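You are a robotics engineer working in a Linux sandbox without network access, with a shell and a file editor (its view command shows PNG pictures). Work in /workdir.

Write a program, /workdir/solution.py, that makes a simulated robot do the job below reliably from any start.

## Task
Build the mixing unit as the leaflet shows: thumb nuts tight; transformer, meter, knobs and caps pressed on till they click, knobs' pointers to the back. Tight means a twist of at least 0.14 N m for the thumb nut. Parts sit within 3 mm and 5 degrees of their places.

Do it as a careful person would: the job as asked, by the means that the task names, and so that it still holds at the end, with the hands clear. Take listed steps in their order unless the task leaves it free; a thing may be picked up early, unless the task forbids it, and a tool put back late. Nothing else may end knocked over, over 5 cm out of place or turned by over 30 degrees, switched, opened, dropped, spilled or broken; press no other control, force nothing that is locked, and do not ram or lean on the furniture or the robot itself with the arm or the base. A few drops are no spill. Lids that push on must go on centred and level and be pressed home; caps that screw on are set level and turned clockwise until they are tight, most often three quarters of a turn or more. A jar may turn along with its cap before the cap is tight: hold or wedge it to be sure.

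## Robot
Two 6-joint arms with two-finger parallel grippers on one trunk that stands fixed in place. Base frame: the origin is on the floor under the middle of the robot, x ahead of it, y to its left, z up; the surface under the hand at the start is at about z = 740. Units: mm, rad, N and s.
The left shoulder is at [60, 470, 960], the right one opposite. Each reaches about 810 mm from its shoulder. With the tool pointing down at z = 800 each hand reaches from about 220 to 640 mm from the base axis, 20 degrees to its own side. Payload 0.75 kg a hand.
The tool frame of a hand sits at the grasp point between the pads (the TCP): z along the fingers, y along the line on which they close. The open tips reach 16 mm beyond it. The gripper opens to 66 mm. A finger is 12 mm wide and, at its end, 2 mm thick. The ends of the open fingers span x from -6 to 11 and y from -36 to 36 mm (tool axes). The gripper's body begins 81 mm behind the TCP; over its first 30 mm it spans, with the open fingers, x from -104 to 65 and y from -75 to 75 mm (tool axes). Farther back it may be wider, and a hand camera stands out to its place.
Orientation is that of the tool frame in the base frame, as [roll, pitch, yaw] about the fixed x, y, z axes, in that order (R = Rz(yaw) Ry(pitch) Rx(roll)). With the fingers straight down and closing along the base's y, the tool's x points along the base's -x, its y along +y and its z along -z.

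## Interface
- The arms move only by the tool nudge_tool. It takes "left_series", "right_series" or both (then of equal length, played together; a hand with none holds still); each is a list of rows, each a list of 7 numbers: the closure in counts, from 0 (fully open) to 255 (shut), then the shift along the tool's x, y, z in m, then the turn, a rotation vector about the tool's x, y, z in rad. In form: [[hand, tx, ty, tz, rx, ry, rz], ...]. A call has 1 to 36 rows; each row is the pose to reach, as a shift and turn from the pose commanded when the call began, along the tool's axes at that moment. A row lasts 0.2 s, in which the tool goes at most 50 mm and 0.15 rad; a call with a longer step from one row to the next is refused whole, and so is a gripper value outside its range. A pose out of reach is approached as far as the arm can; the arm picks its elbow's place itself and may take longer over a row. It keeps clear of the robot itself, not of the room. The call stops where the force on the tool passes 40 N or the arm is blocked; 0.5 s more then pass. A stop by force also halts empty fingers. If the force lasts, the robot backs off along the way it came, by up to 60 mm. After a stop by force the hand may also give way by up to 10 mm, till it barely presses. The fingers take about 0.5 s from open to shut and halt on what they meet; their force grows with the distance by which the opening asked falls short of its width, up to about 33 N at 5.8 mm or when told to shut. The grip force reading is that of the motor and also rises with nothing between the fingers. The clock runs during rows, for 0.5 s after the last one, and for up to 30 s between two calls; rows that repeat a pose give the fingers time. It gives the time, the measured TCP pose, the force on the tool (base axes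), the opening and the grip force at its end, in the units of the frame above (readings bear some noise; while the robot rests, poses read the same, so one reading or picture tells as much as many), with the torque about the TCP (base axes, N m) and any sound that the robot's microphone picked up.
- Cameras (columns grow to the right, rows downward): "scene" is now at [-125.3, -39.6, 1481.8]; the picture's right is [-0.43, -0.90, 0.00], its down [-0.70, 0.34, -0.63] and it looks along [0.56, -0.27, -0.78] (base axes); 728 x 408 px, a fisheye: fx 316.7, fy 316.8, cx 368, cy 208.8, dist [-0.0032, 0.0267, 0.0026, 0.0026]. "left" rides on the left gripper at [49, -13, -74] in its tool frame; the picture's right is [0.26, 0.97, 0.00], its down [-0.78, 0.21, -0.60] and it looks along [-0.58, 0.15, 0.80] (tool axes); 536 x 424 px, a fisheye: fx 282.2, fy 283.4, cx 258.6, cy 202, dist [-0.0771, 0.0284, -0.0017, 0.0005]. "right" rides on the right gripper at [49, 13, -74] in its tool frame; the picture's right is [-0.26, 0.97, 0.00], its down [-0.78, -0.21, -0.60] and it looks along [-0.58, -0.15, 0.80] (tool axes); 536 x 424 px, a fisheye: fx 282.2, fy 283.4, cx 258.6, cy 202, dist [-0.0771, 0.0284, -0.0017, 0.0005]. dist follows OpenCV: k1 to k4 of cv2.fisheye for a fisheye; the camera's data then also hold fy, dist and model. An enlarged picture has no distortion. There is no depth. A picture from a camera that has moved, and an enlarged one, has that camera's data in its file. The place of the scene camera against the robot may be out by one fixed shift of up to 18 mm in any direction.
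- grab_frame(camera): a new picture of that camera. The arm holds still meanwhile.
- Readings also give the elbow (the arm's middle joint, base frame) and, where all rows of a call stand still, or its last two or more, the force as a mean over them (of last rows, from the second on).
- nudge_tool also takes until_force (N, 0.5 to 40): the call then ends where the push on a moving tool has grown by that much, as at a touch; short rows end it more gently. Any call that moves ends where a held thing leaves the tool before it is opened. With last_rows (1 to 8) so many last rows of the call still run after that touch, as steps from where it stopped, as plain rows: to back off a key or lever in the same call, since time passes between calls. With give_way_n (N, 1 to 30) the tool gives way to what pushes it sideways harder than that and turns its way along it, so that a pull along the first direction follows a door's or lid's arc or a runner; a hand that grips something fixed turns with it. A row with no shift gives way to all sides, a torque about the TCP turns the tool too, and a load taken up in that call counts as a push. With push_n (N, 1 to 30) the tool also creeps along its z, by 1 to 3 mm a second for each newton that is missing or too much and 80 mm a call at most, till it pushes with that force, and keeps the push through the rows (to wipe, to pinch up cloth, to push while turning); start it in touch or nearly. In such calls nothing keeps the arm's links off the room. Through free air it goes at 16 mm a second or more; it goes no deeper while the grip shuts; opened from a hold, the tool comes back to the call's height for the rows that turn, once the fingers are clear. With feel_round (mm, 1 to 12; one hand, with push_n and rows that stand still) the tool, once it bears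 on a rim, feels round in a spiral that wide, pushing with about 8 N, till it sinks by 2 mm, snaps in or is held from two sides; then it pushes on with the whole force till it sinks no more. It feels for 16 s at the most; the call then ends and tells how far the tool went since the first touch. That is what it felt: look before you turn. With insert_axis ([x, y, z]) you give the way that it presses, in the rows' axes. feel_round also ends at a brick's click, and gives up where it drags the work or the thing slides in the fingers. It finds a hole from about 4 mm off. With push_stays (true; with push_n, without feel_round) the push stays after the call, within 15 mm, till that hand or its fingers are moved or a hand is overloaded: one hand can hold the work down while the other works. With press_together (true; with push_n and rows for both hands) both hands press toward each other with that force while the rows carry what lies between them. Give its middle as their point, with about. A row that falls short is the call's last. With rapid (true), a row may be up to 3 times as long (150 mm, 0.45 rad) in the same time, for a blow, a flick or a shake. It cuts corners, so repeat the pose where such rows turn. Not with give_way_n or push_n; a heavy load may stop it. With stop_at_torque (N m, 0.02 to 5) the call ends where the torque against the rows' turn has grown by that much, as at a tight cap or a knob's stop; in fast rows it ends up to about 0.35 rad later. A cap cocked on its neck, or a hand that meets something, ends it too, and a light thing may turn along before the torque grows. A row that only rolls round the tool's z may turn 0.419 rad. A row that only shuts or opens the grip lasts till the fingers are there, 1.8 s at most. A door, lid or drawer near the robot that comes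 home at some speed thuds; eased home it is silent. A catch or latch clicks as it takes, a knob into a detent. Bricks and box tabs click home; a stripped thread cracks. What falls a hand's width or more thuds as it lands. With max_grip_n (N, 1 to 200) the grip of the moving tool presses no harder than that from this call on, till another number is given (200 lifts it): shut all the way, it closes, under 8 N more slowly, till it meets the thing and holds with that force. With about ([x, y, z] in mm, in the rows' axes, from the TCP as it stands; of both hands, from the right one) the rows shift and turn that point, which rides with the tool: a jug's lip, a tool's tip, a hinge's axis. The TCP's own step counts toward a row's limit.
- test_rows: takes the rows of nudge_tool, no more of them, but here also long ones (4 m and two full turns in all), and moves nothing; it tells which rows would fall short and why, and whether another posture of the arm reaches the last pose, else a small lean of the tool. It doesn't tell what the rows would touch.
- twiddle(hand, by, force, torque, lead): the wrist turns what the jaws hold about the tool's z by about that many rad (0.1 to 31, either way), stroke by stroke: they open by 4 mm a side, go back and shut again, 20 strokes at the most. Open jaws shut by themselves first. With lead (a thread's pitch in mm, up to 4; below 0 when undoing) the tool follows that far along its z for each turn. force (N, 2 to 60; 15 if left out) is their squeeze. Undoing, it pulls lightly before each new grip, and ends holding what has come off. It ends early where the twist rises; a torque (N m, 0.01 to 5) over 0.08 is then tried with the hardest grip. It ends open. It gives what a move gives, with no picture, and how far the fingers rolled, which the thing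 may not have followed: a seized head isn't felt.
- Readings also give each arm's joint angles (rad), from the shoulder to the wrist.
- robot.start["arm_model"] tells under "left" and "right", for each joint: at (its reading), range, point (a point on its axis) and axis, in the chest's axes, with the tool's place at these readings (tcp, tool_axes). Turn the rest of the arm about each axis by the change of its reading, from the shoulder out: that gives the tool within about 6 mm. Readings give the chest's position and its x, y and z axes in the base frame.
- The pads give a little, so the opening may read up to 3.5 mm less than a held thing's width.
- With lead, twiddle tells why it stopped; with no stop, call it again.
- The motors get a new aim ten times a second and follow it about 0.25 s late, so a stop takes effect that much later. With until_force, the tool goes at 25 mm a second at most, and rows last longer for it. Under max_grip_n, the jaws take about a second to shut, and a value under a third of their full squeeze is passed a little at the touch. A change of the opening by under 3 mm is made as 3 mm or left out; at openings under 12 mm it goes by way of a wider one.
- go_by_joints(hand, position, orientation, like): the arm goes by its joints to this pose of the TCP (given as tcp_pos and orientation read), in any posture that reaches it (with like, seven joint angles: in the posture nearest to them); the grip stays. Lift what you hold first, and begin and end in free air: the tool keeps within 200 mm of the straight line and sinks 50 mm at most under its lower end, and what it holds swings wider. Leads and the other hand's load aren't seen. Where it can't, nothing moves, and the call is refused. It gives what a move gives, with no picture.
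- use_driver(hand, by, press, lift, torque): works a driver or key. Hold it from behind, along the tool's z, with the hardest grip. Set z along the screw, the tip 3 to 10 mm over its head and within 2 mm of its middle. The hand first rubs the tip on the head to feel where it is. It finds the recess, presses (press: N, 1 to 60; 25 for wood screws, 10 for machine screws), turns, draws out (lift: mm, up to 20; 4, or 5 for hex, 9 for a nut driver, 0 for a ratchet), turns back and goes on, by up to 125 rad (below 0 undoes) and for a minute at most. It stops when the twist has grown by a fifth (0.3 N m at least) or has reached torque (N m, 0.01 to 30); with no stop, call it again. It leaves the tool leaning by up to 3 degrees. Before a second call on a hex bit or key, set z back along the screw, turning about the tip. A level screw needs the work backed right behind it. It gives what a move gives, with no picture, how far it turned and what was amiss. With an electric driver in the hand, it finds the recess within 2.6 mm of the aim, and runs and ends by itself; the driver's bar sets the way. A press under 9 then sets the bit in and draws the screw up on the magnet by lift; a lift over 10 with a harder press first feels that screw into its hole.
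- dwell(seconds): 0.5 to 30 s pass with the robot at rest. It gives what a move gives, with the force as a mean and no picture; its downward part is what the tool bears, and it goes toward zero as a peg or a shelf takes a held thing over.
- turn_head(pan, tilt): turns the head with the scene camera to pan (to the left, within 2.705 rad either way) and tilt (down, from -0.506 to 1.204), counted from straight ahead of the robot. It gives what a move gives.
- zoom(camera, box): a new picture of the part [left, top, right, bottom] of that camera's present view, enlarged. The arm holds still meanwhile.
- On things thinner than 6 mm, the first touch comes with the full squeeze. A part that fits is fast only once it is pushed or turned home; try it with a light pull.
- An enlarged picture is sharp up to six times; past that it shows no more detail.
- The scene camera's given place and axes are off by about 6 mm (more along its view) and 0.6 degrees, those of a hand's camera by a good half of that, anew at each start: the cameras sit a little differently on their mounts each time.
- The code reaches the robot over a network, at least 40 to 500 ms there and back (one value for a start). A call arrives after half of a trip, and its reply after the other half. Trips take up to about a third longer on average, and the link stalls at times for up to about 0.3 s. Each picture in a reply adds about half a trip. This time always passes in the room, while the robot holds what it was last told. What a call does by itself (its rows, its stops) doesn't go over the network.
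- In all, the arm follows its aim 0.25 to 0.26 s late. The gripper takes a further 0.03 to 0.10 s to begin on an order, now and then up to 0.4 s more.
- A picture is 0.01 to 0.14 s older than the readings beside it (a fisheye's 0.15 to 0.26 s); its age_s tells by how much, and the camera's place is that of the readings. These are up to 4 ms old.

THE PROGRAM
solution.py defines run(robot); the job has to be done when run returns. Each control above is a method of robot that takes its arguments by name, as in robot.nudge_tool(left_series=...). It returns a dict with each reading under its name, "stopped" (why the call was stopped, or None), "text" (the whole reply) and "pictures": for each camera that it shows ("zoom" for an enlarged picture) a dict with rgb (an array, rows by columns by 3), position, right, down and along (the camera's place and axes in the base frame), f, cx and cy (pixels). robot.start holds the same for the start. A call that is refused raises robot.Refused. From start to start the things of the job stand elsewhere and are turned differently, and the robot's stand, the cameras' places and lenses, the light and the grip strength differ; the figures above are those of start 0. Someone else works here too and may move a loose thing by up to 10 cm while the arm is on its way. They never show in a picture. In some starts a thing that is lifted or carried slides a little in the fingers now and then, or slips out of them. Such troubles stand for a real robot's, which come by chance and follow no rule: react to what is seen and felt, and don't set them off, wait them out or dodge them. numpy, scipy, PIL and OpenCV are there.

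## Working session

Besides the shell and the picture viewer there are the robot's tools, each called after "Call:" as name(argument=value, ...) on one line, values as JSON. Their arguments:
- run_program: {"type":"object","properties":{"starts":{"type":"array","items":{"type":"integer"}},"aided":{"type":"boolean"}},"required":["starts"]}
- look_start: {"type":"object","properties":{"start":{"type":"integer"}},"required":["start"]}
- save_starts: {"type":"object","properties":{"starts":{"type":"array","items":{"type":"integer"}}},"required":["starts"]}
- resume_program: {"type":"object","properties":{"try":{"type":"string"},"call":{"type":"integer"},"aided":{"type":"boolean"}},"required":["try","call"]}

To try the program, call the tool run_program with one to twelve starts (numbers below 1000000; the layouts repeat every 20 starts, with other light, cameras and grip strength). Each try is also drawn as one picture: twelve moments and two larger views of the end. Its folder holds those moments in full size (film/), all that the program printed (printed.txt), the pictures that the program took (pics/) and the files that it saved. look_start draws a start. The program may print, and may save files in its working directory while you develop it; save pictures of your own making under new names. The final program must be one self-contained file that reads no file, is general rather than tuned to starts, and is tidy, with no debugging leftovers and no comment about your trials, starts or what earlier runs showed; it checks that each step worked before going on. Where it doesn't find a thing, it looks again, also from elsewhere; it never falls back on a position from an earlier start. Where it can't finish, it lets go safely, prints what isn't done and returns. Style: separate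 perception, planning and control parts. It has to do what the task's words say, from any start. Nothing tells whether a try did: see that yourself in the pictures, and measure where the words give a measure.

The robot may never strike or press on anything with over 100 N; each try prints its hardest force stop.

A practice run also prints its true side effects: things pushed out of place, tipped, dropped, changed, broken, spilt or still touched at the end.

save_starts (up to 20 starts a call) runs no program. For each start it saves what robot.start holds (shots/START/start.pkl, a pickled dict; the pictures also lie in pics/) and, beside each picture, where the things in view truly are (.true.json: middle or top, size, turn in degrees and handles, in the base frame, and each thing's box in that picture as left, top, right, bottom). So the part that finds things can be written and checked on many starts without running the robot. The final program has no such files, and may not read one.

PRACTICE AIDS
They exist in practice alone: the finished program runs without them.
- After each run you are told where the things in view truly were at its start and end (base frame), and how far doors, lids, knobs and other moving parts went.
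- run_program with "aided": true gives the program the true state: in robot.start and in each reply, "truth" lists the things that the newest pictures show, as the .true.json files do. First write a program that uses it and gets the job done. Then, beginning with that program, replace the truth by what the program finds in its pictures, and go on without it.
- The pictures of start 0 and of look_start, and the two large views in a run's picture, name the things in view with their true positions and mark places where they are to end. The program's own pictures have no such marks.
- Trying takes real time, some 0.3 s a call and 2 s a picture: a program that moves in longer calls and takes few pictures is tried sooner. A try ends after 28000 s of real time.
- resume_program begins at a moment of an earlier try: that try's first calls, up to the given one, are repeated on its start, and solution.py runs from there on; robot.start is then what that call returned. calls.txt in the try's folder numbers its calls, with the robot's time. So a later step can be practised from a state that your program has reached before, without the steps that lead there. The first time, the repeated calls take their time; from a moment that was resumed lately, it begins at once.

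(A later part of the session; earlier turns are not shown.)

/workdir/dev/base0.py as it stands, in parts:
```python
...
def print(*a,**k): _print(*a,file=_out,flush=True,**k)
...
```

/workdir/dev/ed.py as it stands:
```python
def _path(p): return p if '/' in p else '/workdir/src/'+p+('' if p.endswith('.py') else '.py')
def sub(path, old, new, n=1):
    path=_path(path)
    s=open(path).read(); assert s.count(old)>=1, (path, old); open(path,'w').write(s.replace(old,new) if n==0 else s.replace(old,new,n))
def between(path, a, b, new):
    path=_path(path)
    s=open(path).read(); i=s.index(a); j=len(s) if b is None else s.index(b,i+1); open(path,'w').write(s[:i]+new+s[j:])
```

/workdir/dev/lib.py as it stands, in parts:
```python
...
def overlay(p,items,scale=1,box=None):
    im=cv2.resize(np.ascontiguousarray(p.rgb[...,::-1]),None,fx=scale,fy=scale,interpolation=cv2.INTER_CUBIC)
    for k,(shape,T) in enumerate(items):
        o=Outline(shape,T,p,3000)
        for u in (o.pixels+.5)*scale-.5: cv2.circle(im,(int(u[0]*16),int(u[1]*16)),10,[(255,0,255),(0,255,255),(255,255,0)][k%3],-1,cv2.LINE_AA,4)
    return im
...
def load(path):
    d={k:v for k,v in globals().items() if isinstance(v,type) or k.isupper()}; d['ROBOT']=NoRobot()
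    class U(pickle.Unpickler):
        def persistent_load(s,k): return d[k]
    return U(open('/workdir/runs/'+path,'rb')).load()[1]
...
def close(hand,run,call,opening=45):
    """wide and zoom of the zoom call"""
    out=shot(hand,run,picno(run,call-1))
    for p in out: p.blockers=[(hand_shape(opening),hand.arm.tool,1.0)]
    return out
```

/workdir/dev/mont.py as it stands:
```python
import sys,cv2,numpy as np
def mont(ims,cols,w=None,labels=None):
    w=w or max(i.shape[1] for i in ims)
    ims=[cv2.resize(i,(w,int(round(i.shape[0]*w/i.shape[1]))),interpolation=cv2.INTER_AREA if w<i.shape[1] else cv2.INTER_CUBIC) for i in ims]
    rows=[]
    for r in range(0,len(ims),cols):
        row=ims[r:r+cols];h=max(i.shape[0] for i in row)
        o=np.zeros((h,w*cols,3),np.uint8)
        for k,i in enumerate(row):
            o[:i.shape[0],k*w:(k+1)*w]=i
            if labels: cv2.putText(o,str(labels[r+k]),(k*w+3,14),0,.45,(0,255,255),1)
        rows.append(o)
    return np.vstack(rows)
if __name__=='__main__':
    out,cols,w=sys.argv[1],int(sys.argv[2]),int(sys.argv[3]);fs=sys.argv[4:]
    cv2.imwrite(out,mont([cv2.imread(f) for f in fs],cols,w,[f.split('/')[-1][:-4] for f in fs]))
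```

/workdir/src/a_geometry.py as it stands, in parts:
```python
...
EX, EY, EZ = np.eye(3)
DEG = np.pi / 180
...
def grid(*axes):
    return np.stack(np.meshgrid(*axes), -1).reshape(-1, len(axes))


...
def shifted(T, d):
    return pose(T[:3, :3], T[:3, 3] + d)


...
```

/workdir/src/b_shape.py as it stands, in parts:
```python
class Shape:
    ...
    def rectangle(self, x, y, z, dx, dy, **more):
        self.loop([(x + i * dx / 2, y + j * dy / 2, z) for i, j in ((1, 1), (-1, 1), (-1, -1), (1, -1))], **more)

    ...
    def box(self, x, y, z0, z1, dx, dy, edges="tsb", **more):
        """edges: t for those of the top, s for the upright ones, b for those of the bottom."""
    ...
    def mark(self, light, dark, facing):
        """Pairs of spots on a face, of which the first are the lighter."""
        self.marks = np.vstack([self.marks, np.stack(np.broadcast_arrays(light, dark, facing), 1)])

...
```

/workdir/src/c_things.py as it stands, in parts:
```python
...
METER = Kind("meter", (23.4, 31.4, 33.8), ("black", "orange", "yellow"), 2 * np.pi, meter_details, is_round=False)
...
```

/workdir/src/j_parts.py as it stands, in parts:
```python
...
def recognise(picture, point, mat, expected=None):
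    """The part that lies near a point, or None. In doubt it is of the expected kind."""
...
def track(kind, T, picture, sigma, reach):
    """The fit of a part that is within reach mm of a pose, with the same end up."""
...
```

View /tmp/r56.png

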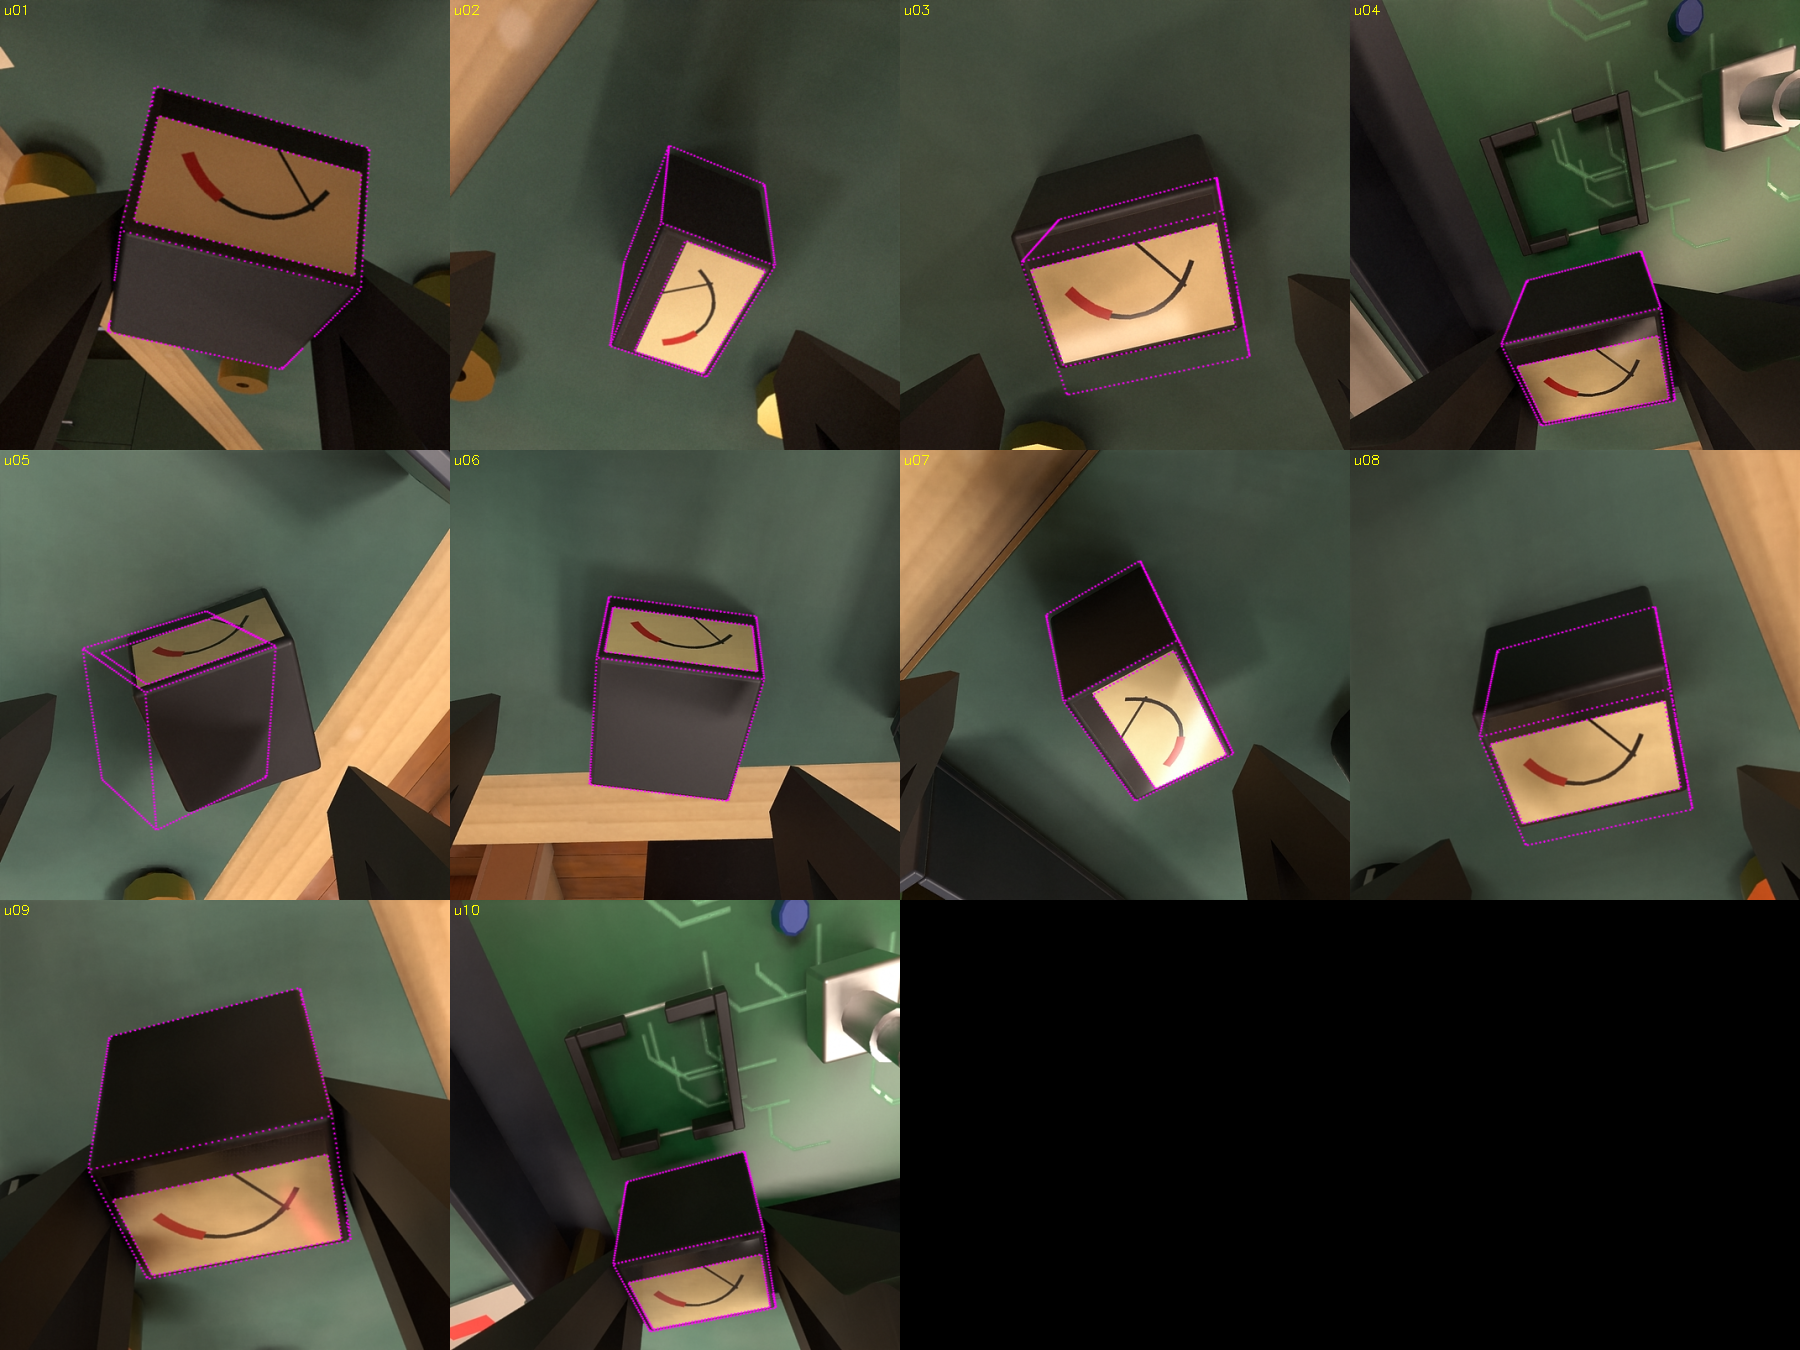

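```bash
cd /workdir/dev; python3 - <<'E'
exec(open('/workdir/dev/ed.py').read())
between('c_things','def meter_details','NUT = Kind',
'''def meter_details(s, depth, top):
    s.box(0, 0, 0.3, top - 0.4, depth, 31.4, edges="sb")
    s.rectangle(0, 0, top - 0.4, depth, 31.4, weight=0.5)
    s.rectangle(2, 0, top + 0.1, 16.6, 28.9, facing=EZ, weight=2.0)
    across = np.linspace(-12, 12, 12)
    s.mark(grid([8], across, [top]), grid([-9.2], across, [top]), EZ)


''')
E
cat > q3.py <<'E'
exec(open('/workdir/dev/lib.py').read())
S={'032_start121':('s2',[('left',220,50,(352,126,760)),('left',224,50,(350,126,760)),('left',249,50,(330,44,765)),('right',254,44,(329,45,765))]),
   '032_start135':('s2',[('left',417,50,(353,334,752)),('left',439,50,(334,30,760)),('left',461,50,(335,31,760)),('left',484,50,(335,33,760)),('left',488,50,(334,33,760)),('left',511,50,(334,32,760)),('left',515,50,(334,32,760)),('left',538,50,(336,33,765)),('right',544,44,(335,33,765))])}
obs=[]
for run,(ck,L) in S.items():
    j=load(f'{run}/{ck}.ck')
    for name,call,op,pt in L:
        h=getattr(j.bench,name); w,z=close(h,run,call,op)
        p=recognise(z,np.array(pt,float),j.bench.mat,METER)
        fs=[track(METER,shifted(p.T,d),z,[4,4,.8,.02,.02,.2],7) for d in ((0,0,0),(3,2,0),(-3,-2,-1.5),(2,-3,1.5))]
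        print(run,call,p.name,round(p.score,2),round(p.merit),p.centre,round(p.tilt/DEG),p.T[:3,2],round(p.end_margin),round(p.spin_margin),'track',[(round(f.score,2),*(f.T-p.T)[:3,3].round(1).tolist()) for f in fs])
        obs.append([p.T,[z]]); cv2.imwrite(f'/tmp/u{len(obs):02d}.png',overlay(z,[(p.shape,p.T)]))
E
rm /tmp/u??.png; python3 q3.py; python3 mont.py /tmp/r57.png 5 360 /tmp/u??.png
```

```text
032_start121 220 meter 0.94 115 [352.01 126.15 760.17] 89 [0.49 0.87 0.01] 0 0 track [(0.89, 0.1, -0.1, -0.2), (0.89, 0.1, -0.1, -0.2), (0.89, 0.1, -0.1, -0.2), (0.89, 0.1, -0.1, -0.1)]
032_start121 224 meter 0.98 228 [350.58 126.01 760.55] 89 [0.48 0.88 0.01] 139 80 track [(0.95, -0.1, -0.1, -0.2), (0.95, -0.1, -0.1, -0.2), (0.95, -0.1, -0.1, -0.2), (0.95, -0.1, -0.1, -0.2)]
032_start121 249 meter 0.89 204 [330.09  44.86 764.56] 0 [0. 0. 1.] 121 79 track [(0.89, 0.1, -0.2, -0.1), (0.89, 0.1, -0.2, -0.1), (0.89, 0.1, -0.2, -0.2), (0.89, 0.1, -0.2, -0.1)]
032_start121 254 meter 0.84 81 [327.77  45.16 761.83] 87 [-0.42  0.91  0.05] 6 0 track [(0.85, 0.2, -0.1, -0.4), (0.8, 0.9, -0.3, -1.7), (0.86, 0.2, -0.1, -0.5), (0.85, 0.1, -0.1, -0.3)]
032_start135 417 meter 0.94 91 [353.13 333.98 751.46] 91 [ 0.97 -0.26 -0.02] 26 0 track [(0.82, 0.1, -0.0, 0.1), (0.83, 0.1, -0.0, 0.1), (0.8, 0.9, 0.1, -1.3), (0.81, -0.0, 0.0, 0.3)]
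032_start135 439 meter 0.9 105 [333.97  30.23 759.16] 91 [ 0.66 -0.75 -0.01] 63 0 track [(0.89, 0.2, -0.2, -0.2), (0.92, 0.1, -0.0, -0.6), (0.92, 0.1, -0.1, -0.6), (0.9, 0.2, -0.2, -0.1)]
032_start135 461 meter 0.88 103 [335.53  30.91 758.97] 90 [ 0.67 -0.74 -0.  ] 98 0 track [(0.92, 0.1, -0.0, -0.3), (0.92, 0.1, -0.0, -0.3), (0.92, 0.1, -0.0, -0.4), (0.92, 0.0, -0.0, -0.3)]
032_start135 484 meter 0.88 100 [334.73  33.07 759.51] 92 [ 0.67 -0.74 -0.03] 28 0 track [(0.88, 0.2, -0.1, -0.3), (0.92, -0.1, -0.2, -1.2), (0.92, -0.1, -0.2, -1.3), (0.92, -0.1, -0.2, -1.1)]
032_start135 488 meter 0.97 223 [334.31  33.01 759.72] 90 [ 0.67 -0.74  0.01] 125 77 track [(0.95, -0.0, 0.0, -0.0), (0.94, -0.1, 0.2, -0.4), (0.93, -0.1, 0.3, -0.4), (0.95, -0.0, 0.0, 0.0)]
032_start135 511 meter 0.9 108 [334.13  31.83 759.23] 90 [ 0.98 -0.2  -0.  ] 5 0 track [(0.87, 0.2, -0.2, -0.4), (0.9, 0.3, 0.2, -0.6), (0.87, 0.2, -0.2, -0.4), (0.87, 0.2, -0.2, -0.3)]
032_start135 515 meter 0.94 217 [334.02  31.92 759.36] 90 [ 0.98 -0.2   0.01] 126 79 track [(0.93, -0.1, -0.0, -0.2), (0.93, -0.1, -0.0, -0.1), (0.93, -0.2, -0.1, -0.2), (0.93, -0.1, -0.0, -0.0)]
032_start135 538 meter 0.94 222 [336.7   32.75 764.61] 0 [-0.01  0.01  1.  ] 151 78 track [(0.91, 0.1, -0.0, -0.1), (0.91, 0.1, -0.0, -0.1), (0.91, 0.1, -0.0, -0.1), (0.91, 0.1, -0.0, -0.1)]
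032_start135 544 meter 0.92 203 [335.45  32.48 765.  ] 0 [-0. -0.  1.] 130 80 track [(0.95, -0.2, 0.1, 0.1), (0.95, -0.2, 0.1, 0.0), (0.95, -0.2, 0.1, 0.0), (0.95, -0.2, 0.1, 0.1)]
```

View /tmp/r57.png

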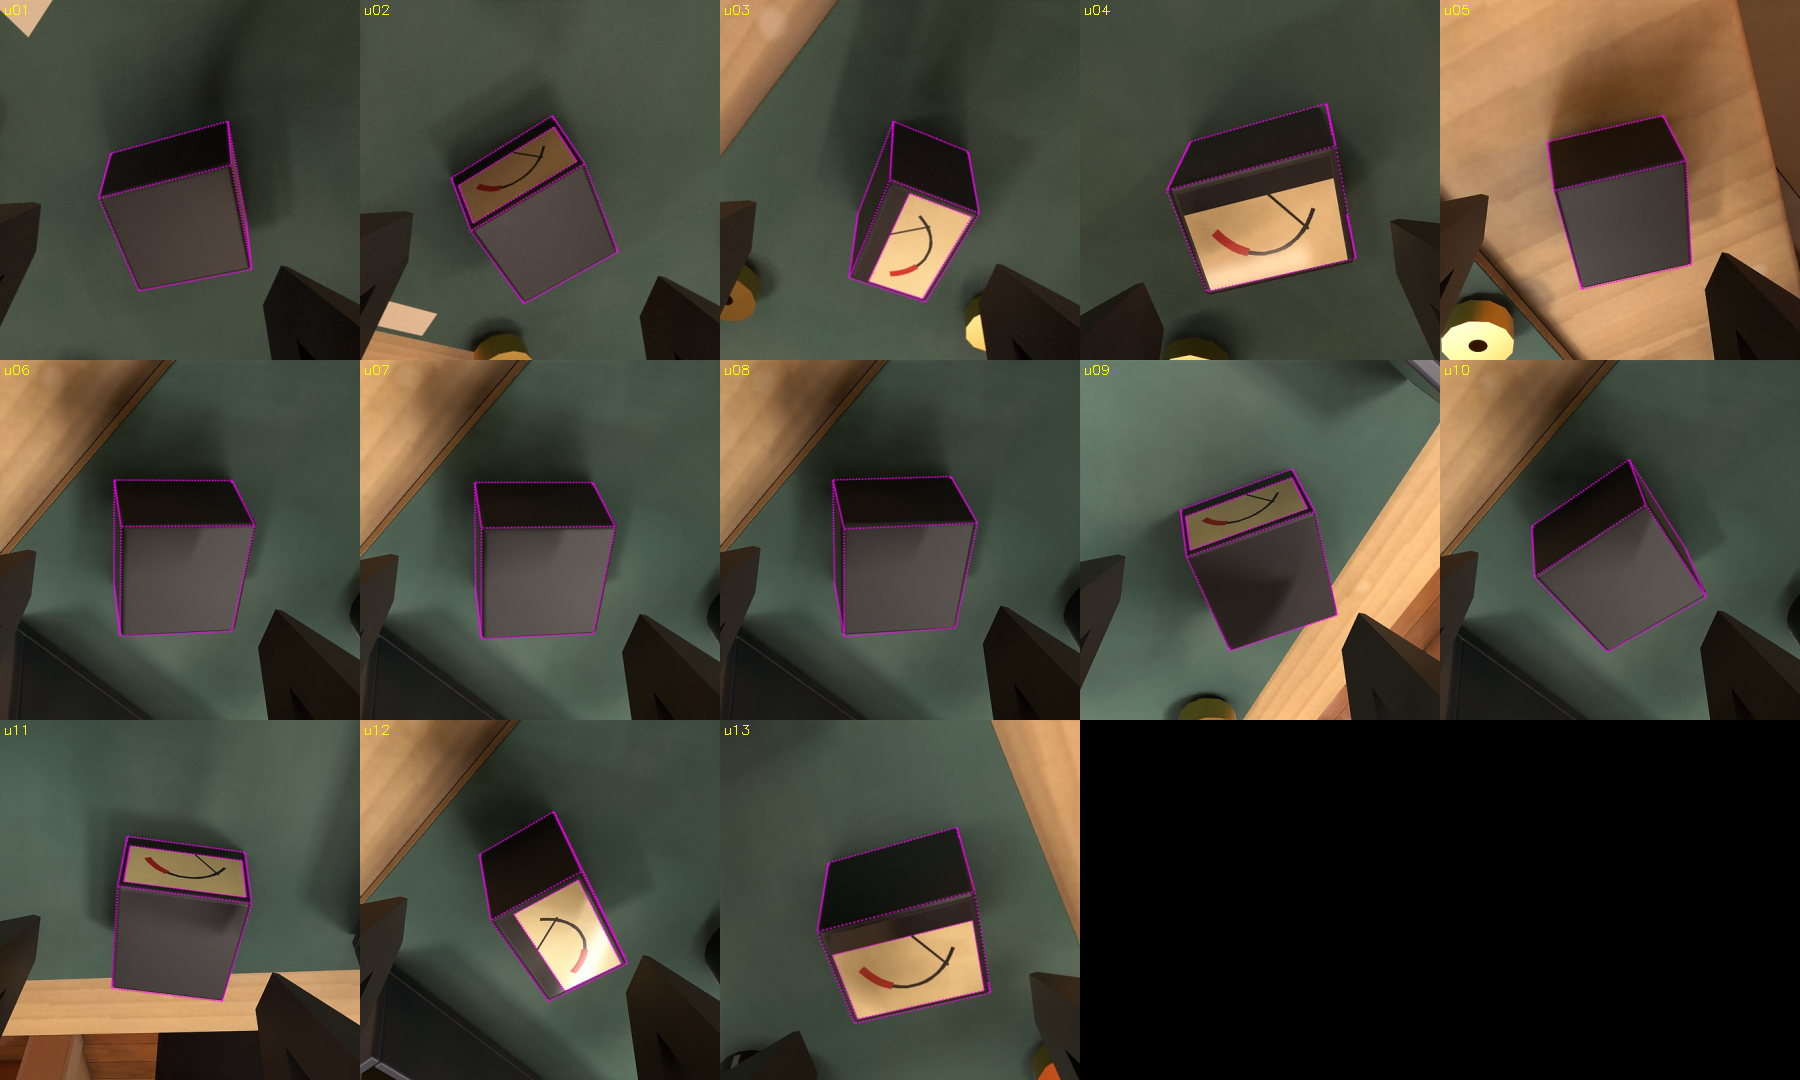

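```bash
cd /workdir; ls; wc -l src/*.py; mkdir -p backup/src_0910 && cp src/*.py backup/src_0910/; ls backup; ls dev
```

```text
__pycache__
backup
dev
pics
runs
shots
solution.py
src
start0
   116 src/a_geometry.py
   121 src/b_shape.py
   294 src/c_things.py
   286 src/d_vision.py
    96 src/f_kinematics.py
    91 src/g_cameras.py
   177 src/h_control.py
    71 src/i_survey.py
   201 src/j_parts.py
   163 src/k_planning.py
   176 src/l_grips.py
   193 src/m_bench.py
   413 src/n_hand.py
   253 src/p_job.py
  2651 total
src_0
src_0630
src_0700
src_0745
src_0800
src_0845
src_0910
Tscene.npy
base0.py
build.py
d4.pkl
e1.py
e10.py
e11.py
e12.py
e13.py
e14.py
e15.py
e16.py
e17.py
e18.py
e2.py
e3.py
e4.py
e5.py
e6.py
e7.py
e8.py
e9.py
ed.py
g1.py
g10.py
g11.py
g12.py
g13.py
g14.py
g15.py
g16.py
g2.py
g3.py
g4.py
g5.py
g6.py
g7.py
g8.py
g9.py
h1.py
h2.py
h3.py
h4.py
h5.py
h6.py
h7.py
lay.py
lib.py
m1.py
m2.py
m3.py
m4.py
mont.py
names.py
o
p1.py
p2.py
p3.py
p4.py
p5.py
p6.py
p7.py
p8.py
q1.py
q2.py
q3.py
rect.py
s1.py
s2.py
s3.py
s4.py
t
tail.py
```

```bash
cd /workdir; cat src/n_hand.py
```

```text
# =====================================================================================
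# Control: what a hand does with its arm and its camera
# =====================================================================================

SEARCH = [(0, 0), (0, 0), (0.9, 0), (-0.9, 0), (0, 0.9), (0, -0.9), (0, 0), (1.1, 1.1), (-1.1, -1.1), (1.1, -1.1),
          (-1.1, 1.1)]
CARRY_HEIGHT = 76.0
PRESSES = (8, 15, 22, 29, 35)
ENTERED = 1.2
TIGHT, TWIST_STEP, SLIPPING_GRIP = 0.24, 0.05, 12.0


class Hand:
    def __init__(self, bench, name):
        self.bench, self.name = bench, name
        self.arm = Arm(bench.robot, name)
        self.camera = HandCamera(bench.robot, self.arm)
        self.parked = False
        self.held = self.hold = self.grip = None

    # ----- free air -----

    def park_pose(self):
        return drawn_in(self.arm, (-60 if self.name == "left" else -100) * DEG, 185, 1000)

    def draw_back(self):
        """Clears the head's view before anything is known: first straight back from the walls, then in."""
        self.arm.send([shifted(self.arm.aim, (-120, 15 * self.arm.linkage.sense, 0))])
        self.arm.swing(self.arm.linkage.inverse(self.park_pose()))
        self.parked = True

    def park(self):
        if not self.parked:
            self._go(self.park_pose())
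            self.parked = True

    def travel(self, goal):
        """Goes through free air to a pose, with the other arm out of the way."""
        for other in self.bench.hands:
            if other is not self:
                other.park()
        self.parked = False
        self._go(goal)

    def _go(self, goal):
        """Swings by the joints where there is room for that, and glides where it is tight."""
        arm, obstacles = self.arm, self.bench.obstacles()
        here = arm.tool
        start, end = roomier(arm, here, obstacles), roomier(arm, goal, obstacles)
        if start is not here:
            self.glide(start)
        stops = route(arm, end, obstacles, [apply(self.hold, self.held.shape.rows[::8, :3])] if self.held else [])
        if stops is None:
            raise Trouble("there is no free way for the arm")
        for T in stops:
            if not arm.swing(arm.calibration.joints_for(T)):
                raise Trouble("the arm was stopped on its way")
        if end is not goal:
            self.glide(goal)

    def glide(self, T):
        if not self.arm.glide(T):
            raise Trouble("the hand was stopped on its way")

    def rise(self):
        self.glide(clear_above(self.arm.tool, self.arm.opening, self.bench.obstacles()))

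    def calibrate(self):
        """Learns where the camera sits, and where the hand truly is, from looks at the large things."""
        arm, camera = self.arm, self.camera
        arm.calibration, camera.mount = Calibration(arm.linkage), camera.given_mount
        views = calibration_views(arm, camera.mount, self.bench.fixtures, self.bench.obstacles(), 10)
        self.travel(views[0][1])
        fingers = []
        for opening in (46, 30, 14):
            arm.open_to(opening)
            fingers.append(camera.finger_view())
        score = camera.find_mount(fingers)
        log('mount', score, difference(camera.mount, camera.given_mount) * SC)
        if score < 0.6:
            raise Trouble(f"the {self.name} camera does not make out its fingers")
        arm.open_to(0)
        shots = []
        for fixture, T in views:
            self.travel(T)
            shots.append((fixture, fixture.T, camera.wide().in_frame(arm.tool), arm.joints))
        self.bench.look_from_head()
        if any(gap(fixture.T, T)[0] > 3 for fixture, T, *_ in shots):
            raise Trouble("something was moved during the calibration")
        for reach, rolls in ((45, (-0.05, 0, 0.05)), (20, (0,)), (8, (0,))):
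            sightings = []
            for fixture, T, picture, q in shots:
                view = picture.in_frame(inv(arm.calibration.true_pose(q)))
                fit = locate(fixture.shape, T, [view], [8, 8, 8, 0.05, 0.05, 0.05], reach, rolls, view.camera[:3, 3])
                if fit.score > 0.6:
                    sightings.append((q, T @ inv(fit.T) @ view.camera))
            misfits = arm.calibration.learn(sightings, camera.mount) if sightings else np.zeros(0)
            log('misfits', misfits, 'hand', arm.calibration.errors[18:] * SC)
        if (misfits < 3.5).sum() < max(5, 0.7 * len(shots)):
            raise Trouble(f"the {self.name} camera does not see things where the head saw them")

    # ----- looks -----

    def sight(self, fixture, wide=None):
        """The pose of the case, the board or the panel as the hand sees it from where it is."""
        wide = wide or self.camera.wide()
        for reach, rolls in ((12, (0,)), (50, (0, 0.06, -0.06))):
            fit = locate(fixture.shape, fixture.T, [wide], [6, 6, 2, 0.012, 0.012, 0.04], reach, rolls)
            log('    sight', fixture.name, round(fit.score, 2), fit.count, difference(fit.T, fixture.T) * SC)
            snap(wide, [(fixture.shape, fit.T)], 'sight')
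            if fit.score > 0.63 and fit.count > 60:
                fixture.T = laid_flat(fit.T)
                return fit.T
        raise Trouble(f"the {fixture.name} is not where it was")

    def close_up(self, point, width):
        return self.camera.enlarged(self.camera.wide(), point, width)

    def follow_up(self, thing):
        """Where a thing lies just now, as seen from over it."""
        if isinstance(thing, Fixture):
            return self.sight(thing)
        picture = self.close_up(thing.centre, 70)
        fit = track(thing.kind, thing.T, picture, [4, 4, 0.8, 0.02, 0.02, 0.2], 7)
        log('    track', round(fit.score, 2), difference(fit.T, thing.T) * SC)
        snap(picture, [(thing.shape, fit.T)], 'track')
        if fit.score < 0.55:
            raise Trouble(f"the {thing.name} is not where it was")
        thing.T = nearest_turn(thing.kind, fit.T, thing.T)
        return thing.T

    def check_hold(self, also=None):
        """Measures how the held thing lies in the hand; gives a wide picture and a close one that also shows a point."""
        if self.arm.opening < self.grip.width - 4.5:
            raise Trouble(f"the {self.held.name} has slipped out of the fingers")
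        wide, tool = self.camera.wide(), self.arm.tool
        if isinstance(self.held, Fixture):
            close = wide
            picture = wide.in_frame(tool)
            fit = locate(self.held.shape, self.hold, [picture], [3, 1, 3, 0.05, 0.05, 0.05], 16, pivot=PAD)
        else:
            middle = apply(tool @ self.hold, self.held.kind.middle)
            close = self.camera.enlarged(wide, *((middle, 62) if also is None else (0.6 * middle + 0.4 * also, 85)))
            picture = close.in_frame(tool)
            fit = track(self.held.kind, self.hold, picture, [2, 0.5, 0.8, 0.02, 0.04, 0.1], 4)
            fit.T = nearest_turn(self.held.kind, fit.T, self.hold)
        log('    hold', round(fit.score, 2), difference(fit.T @ inv(self.hold) @ pose(p=PAD), pose(p=PAD)) * SC, self.arm.opening)
        snap(picture, [(self.held.shape, fit.T)], 'hold')
        if fit.score < 0.45:
            raise Trouble(f"the {self.held.name} is not in the hand as it should be")
        self.hold = fit.T
        for picture in (wide, close):
            picture.blockers = picture.blockers + [(self.held.shape, tool @ self.hold, 1.5)]
        return wide, close

    # ----- taking and leaving -----

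    def take(self, thing, grip):
        """Comes down on a thing, shuts the fingers on it and lifts it."""
        arm = self.arm
        thing.inspected = False
        T = thing.T @ grip.coming
        self.travel(clear_above(T, grip.opening, self.bench.obstacles()))
        arm.open_to(grip.opening)
        planned = thing.T
        seen = self.follow_up(thing)
        T = shifted(turned(T, rz(rotvec(seen @ inv(planned))[2]), apply(T, PAD)), apply(seen @ grip.coming, PAD) - apply(T, PAD))
        if gap(seen, planned)[1] > 0.3 or arm_room(arm, T, self.bench.obstacles()) < 7:
            raise Trouble(f"the {thing.name} does not lie as it seemed to")
        self.glide(shifted(T, way_up(T) * 14))
        self.glide(shifted(T, way_up(T) * 1.0))
        arm.settle(T, within=1.3, tries=2)
        log('    at grip', difference(arm.tool @ pose(p=PAD), T @ pose(p=PAD)) * SC)
        if norm(apply(arm.tool, PAD) - apply(T, PAD)) > 4.5 or not -4 < arm.shut() - grip.width < 2.5:
            log('    shut', arm.opening, grip.width)
            arm.open_to(grip.opening)
            self.rise()
            raise Trouble(f"the fingers did not close on the {thing.name} as they should")
        self.held, self.grip = thing, grip
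        self.hold = as_held(grip, inv(arm.tool) @ seen)
        if isinstance(thing, Fixture):
            arm.load = (self.hold[:3, 3], -thing.weight * EZ)
        self.glide(shifted(T, EZ * HOVER))
        self.check_hold()

    def let_go(self):
        """Opens the fingers and rises from what they held."""
        arm = self.arm
        self.held.T = arm.tool @ self.hold
        self.held, arm.load = None, NO_LOAD
        arm.open_to(arm.opening + FINGER_GAP)
        self.rise()

    def put_down(self, goal):
        T = goal @ inv(self.hold)
        (self.glide if isinstance(self.held, Fixture) else self.travel)(shifted(T, EZ * HOVER))
        self.glide(shifted(T, EZ * 5))
        self.arm.dip(self.arm.tool[2, 3] - T[2, 3] + 1.5)
        log('    put', difference(self.arm.tool @ self.hold, goal) * SC)
        self.let_go()

    def back_off(self):
        """Rises clear of the work; with the board or the panel it returns to over where that lay."""
        arm = self.arm
        if self.held and arm.opening < self.grip.width - 4.5:
            if self.held in self.bench.parts:
                self.bench.parts.remove(self.held)
            self.held, arm.load = None, NO_LOAD
        if isinstance(self.held, Fixture):
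            self.carry_to(self.held.T)
        elif not self.parked and arm.tool[2, 3] < MAT_TOP + 125:
            self.glide(shifted(arm.tool, EZ * (MAT_TOP + 125 - arm.tool[2, 3])))

    def carry_to(self, goal):
        """Levels the board or the panel, and carries it over all that stands on the mat to over a pose."""
        for _ in range(4):
            hold = self.hold
            self.glide(laid_flat(self.arm.tool @ hold, MAT_TOP + CARRY_HEIGHT) @ inv(hold))
            self.check_hold()
            if gap(hold, self.hold)[1] < 0.03:
                break
        self.glide(laid_flat(goal, MAT_TOP + CARRY_HEIGHT) @ inv(self.hold))

    def put_aside(self):
        bench, thing = self.bench, self.held
        if isinstance(thing, Fixture):
            places = (shifted(thing.T, d) for d in sorted(grid(*[np.arange(-60, 61, 15)] * 2, [0]), key=norm))
            goal = next((T for T in places if distance_to(bench.things(), footprint(thing, T)) > 6), thing.T)
            self.carry_to(goal)
        else:
            spots = free_spots(bench.right.arm, bench.mat, bench.things(), thing.centre)
            poses, costs = resting_goals(thing.kind, spots)(self.grip)
            costs = costs + awkwardness(self.arm, poses @ inv(self.hold))
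            goal = next((poses[i] for i in np.argsort(costs) if can_reach_in(
                self.arm, poses[i] @ inv(self.hold), self.grip.width + FINGER_GAP, bench.obstacles())), thing.T)
        self.put_down(goal)

    # ----- fitting -----

    def height_over(self, seat):
        return (self.arm.tool @ self.hold)[2, 3] - seat[2, 3]

    def dip_into(self, seat, entry, depth, lever, clearance=3.5):
        """Sets the held thing right over a seat, which it meets entry mm higher up, and lowers it by depth from there."""
        arm = self.arm
        ready = arm.before_dip(shifted(seat @ inv(self.hold), EZ * entry), clearance)
        if gap(ready, arm.tool)[0] > 4:
            self.glide(ready)
        arm.settle(ready, self.hold[:3, 3], lever, within=0.35)
        arm.dip(self.height_over(seat) - entry + depth)

    def enter_fixture(self, place, entry, clearance, aside):
        """Lowers the board or the panel into its place in the case, which shows best when it is so far aside."""
        arm, case = self.arm, self.bench.case
        for offset in SEARCH:
            self.glide(shifted(case.T @ place @ inv(self.hold), aside + EZ * entry))
            seat = self.sight(case, self.check_hold()[0]) @ place
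            self.dip_into(shifted(seat, (*offset, 0)), entry, 4.5, 110.0, clearance)
            self.check_hold()
            log('   dip', offset, difference(arm.tool @ self.hold, seat) * SC, arm.reading('contact_force'))
            if self.height_over(seat) < entry - 2.3:
                arm.sink(self.height_over(seat) + 2)
                self.check_hold()
                log('   sunk', difference(arm.tool @ self.hold, seat) * SC)
                if apply(arm.tool @ self.hold, self.held.corners)[:, 2].max() - seat[2, 3] < 0.6 * entry:
                    return
            self.glide(shifted(arm.tool, EZ * (entry + 15 - self.height_over(seat))))
            self.check_hold()
        raise Trouble(f"the {self.held.name} does not go in")

    def enter_part(self, seat, place):
        """Sets the held part on its seat, in the turn that the place has, and pushes it home."""
        arm, case = self.arm, self.bench.case
        shape = seat.shape_on(case.shape)

        def beside():
            T = case.T @ place @ inv(self.hold)
            return shifted(T, EZ * (seat.entry + 12) - unit(T[:3, 0] * (1, 1, 0)) * (seat.kind.size.max() / 2 + 12))

        def aim():
            self.glide(beside())
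            point = apply(case.T @ place, EZ * seat.entry)
            wide, close = self.check_hold(point)
            T = self.sight(case, wide)
            fit = fit_seat(shape, T, close, point)
            log('    seat', round(fit.score, 2), fit.count, difference(fit.T, T)[:3], fit.sigma[:3])
            snap(close, [(shape, fit.T)], 'seat')
            return (fit.T if fit.score > 0.45 else T) @ place

        self.travel(shifted(beside(), EZ * 25))
        for offset in SEARCH:
            if offset == (0, 0):
                T = aim()
            clicks = arm.clicks
            self.dip_into(shifted(T, (*offset, 0)), seat.entry, 3.5, 12.0)
            log('   dip', offset, 'sunk', round(seat.entry - self.height_over(T), 2), difference(arm.tool @ self.hold, T) * SC, arm.reading('contact_force'))
            if self.height_over(T) < seat.entry - ENTERED:
                arm.sink(self.height_over(T) - 3 * (seat.kind is NUT))
                log('   sunk', difference(arm.tool @ self.hold, T) * SC)
                if seat.kind is not NUT and (arm.clicks > clicks or self.press(self.height_over(T))):
                    return
                self.check_hold()
                if self.height_over(T) < seat.entry - ENTERED - 1:
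                    return
            arm.dip(self.height_over(T) - seat.entry - 3.5)
        raise Trouble(f"the {self.held.name} does not go in")

    def press(self, depth):
        """Presses so far down, harder each time; gives whether something clicked."""
        T, clicks = shifted(self.arm.tool, -EZ * depth), self.arm.clicks
        for force in PRESSES:
            free = self.arm.press(T, force)
            log('   press', force, difference(self.arm.tool, T) * SC, self.arm.reading('contact_force'), self.arm.clicks - clicks)
            if self.arm.clicks > clicks or not free:
                break
        return self.arm.clicks > clicks

    def come_down(self, point, opening, leans):
        """Brings the fingertips to a point on the unit, with as little turning as there is room for."""
        arm, around = self.arm, self.bench.obstacles(*self.bench.parts)
        poses = np.array([Grip(point, yaw, lean, 0.0).G for yaw in np.arange(0, 360, 15) * DEG for lean in leans])
        costs = awkwardness(arm, poses) + [0.3 * gap(T, arm.tool)[1] for T in poses]
        T = next((T for T in poses[np.argsort(costs)] if can_reach_in(arm, T, opening, around)), None)
        if T is None:
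            raise Trouble("the hand can't reach down there")
        self.travel(shifted(T, EZ * HOVER))
        arm.open_to(opening)
        self.glide(shifted(T, EZ * 14))
        self.glide(T)

    def press_top(self, part, depth):
        """Presses with the shut fingers on a part that stands so far proud; gives whether it clicked."""
        self.come_down(apply(part.T, EZ * (part.kind.height + 3)), 0.0, UPRIGHT_LEANS)
        clicked = self.press(depth + 3)
        self.rise()
        self.arm.open_to(45)
        return clicked

    def look_at_mounted(self, part, seat):
        """The pose of a part against the seat that it has been set on, or None if it is not to be seen there."""
        case = self.bench.case
        wide = self.camera.wide()
        T = self.sight(case, wide) @ seat.place
        close = self.camera.enlarged(wide, apply(T, part.kind.middle), 62)
        close.blockers = close.blockers + [(case.shape, T @ inv(seat.place), -0.3)]
        fits = [track(part.kind, T @ pose(p=EZ * height), close, [0.7, 0.7, 3, 0.015, 0.015, 0.1], 1.5)
                for height in np.linspace(0, seat.entry, 3)]
        fit = max(fits, key=lambda fit: fit.score)
        part.T = nearest_turn(part.kind, fit.T, T)
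        log('   mounted', part.name, [round(f.score, 2) for f in fits], difference(part.T, T) * SC, [(t['centre'], t['foot_top_z'], t['yaw'], t['tilt']) for t in RB.lasttruth if norm(np.array(t['centre']) - part.centre) < 22 and part.kind.name in t['name']])
        snap(close, [(part.shape, fit.T)], 'mounted')
        return inv(T) @ part.T if fit.score > 0.6 else None

    def screw_down(self, nut):
        """Runs a nut down its stud in strokes, with so light a grip that the fingers slip once it bears; then tightens it."""
        arm, around, home = self.arm, self.bench.obstacles(), nut.centre
        wide_open = NUT.size[0] + 10

        def round_nut():
            return Grip(nut.centre - EZ * 4, heading(-arm.tool[:, 0]), 0.0, 0.0).G

        self.come_down(nut.centre - EZ * 4, wide_open, [0.0])
        slipped = False
        for stroke in range(18):
            arm.spin(round_nut(), nut.centre, free_turn(arm, round_nut(), nut.centre, -1, around))
            fit = track(NUT, nut.T, self.close_up(nut.centre, 70), [3, 3, 1, 0.005, 0.005, 0.1], 4)
            if fit.score < 0.55:
                raise Trouble("the thumb nut is no longer between the fingers")
            nut.T = fit.T
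            arm.settle(round_nut(), within=1.0, tries=2)
            if (slipped or stroke > 9) and abs(arm.shut() - NUT.size[0]) < 4 and self.tighten():
                arm.open_to(wide_open)
                return self.rise()
            width = arm.shut(SLIPPING_GRIP)
            if abs(width - NUT.size[0]) > 4:
                raise Trouble("the fingers did not close on the thumb nut")
            back = np.clip(home - nut.centre, (-3, -3, 0), (3, 3, 0)) * (1, 1, 0) - EZ * 0.7
            turn = free_turn(arm, arm.tool, nut.centre, 1, around)
            free = arm.spin(arm.tool, nut.centre, turn, back, stop_at_torque=0.45)
            slipped = not free or arm.reading("torque")[2] > 0.09 or arm.opening > width + 0.4
            log('   stroke', round(fit.score, 2), nut.centre - home, round(turn, 1), free, arm.reading('torque'), width, arm.opening)
            arm.open_to(wide_open)
            if not free:
                arm.swing(arm.calibration.joints_for(round_nut()))
        raise Trouble("the thumb nut does not get tight")

    def tighten(self):
        """Twists on in small steps while something resists; gives whether it has withstood the full twist twice in a row."""
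        torques = [0.0]
        while min(torques[-2:]) < TIGHT and len(torques) < (30 if max(torques[-6:]) > 0.1 else 8):
            torques.append(self.arm.twist(TWIST_STEP))
        log('   tighten', torques)
        return min(torques[-2:]) >= TIGHT

    def shove(self, case, distance):
        """Slides the case along its length, with the open fingers against its front wall or its back rim."""
        arm, sense = self.arm, np.sign(distance)
        for lean in np.array([20, 28, 36]) * DEG:
            P = Grip(np.array([-90 * sense, 0, 26]), 0.0, lean, 0.0).G
            while finger_room(P, FULL_OPENING, [(case.shape, np.eye(4))]) < 12:
                P = shifted(P, -sense * EX)
            if joint_room(arm, case.T @ shifted(P, EZ * 45)) > 0:
                break
        self.travel(case.T @ shifted(P, EZ * 45))
        arm.open_to(FULL_OPENING)
        start = self.sight(case) @ P
        way = sense * case.T[:3, 0]
        self.glide(start)
        arm.glide(shifted(start, way * (12 + abs(distance))), 7.0, free=False)
        case.T = shifted(case.T, way * max(way @ (arm.tool - start)[:3, 3] - 12, 0))
        self.glide(shifted(arm.tool, -way * 12))
        self.glide(shifted(arm.tool, EZ * 45))
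        self.sight(case)
```

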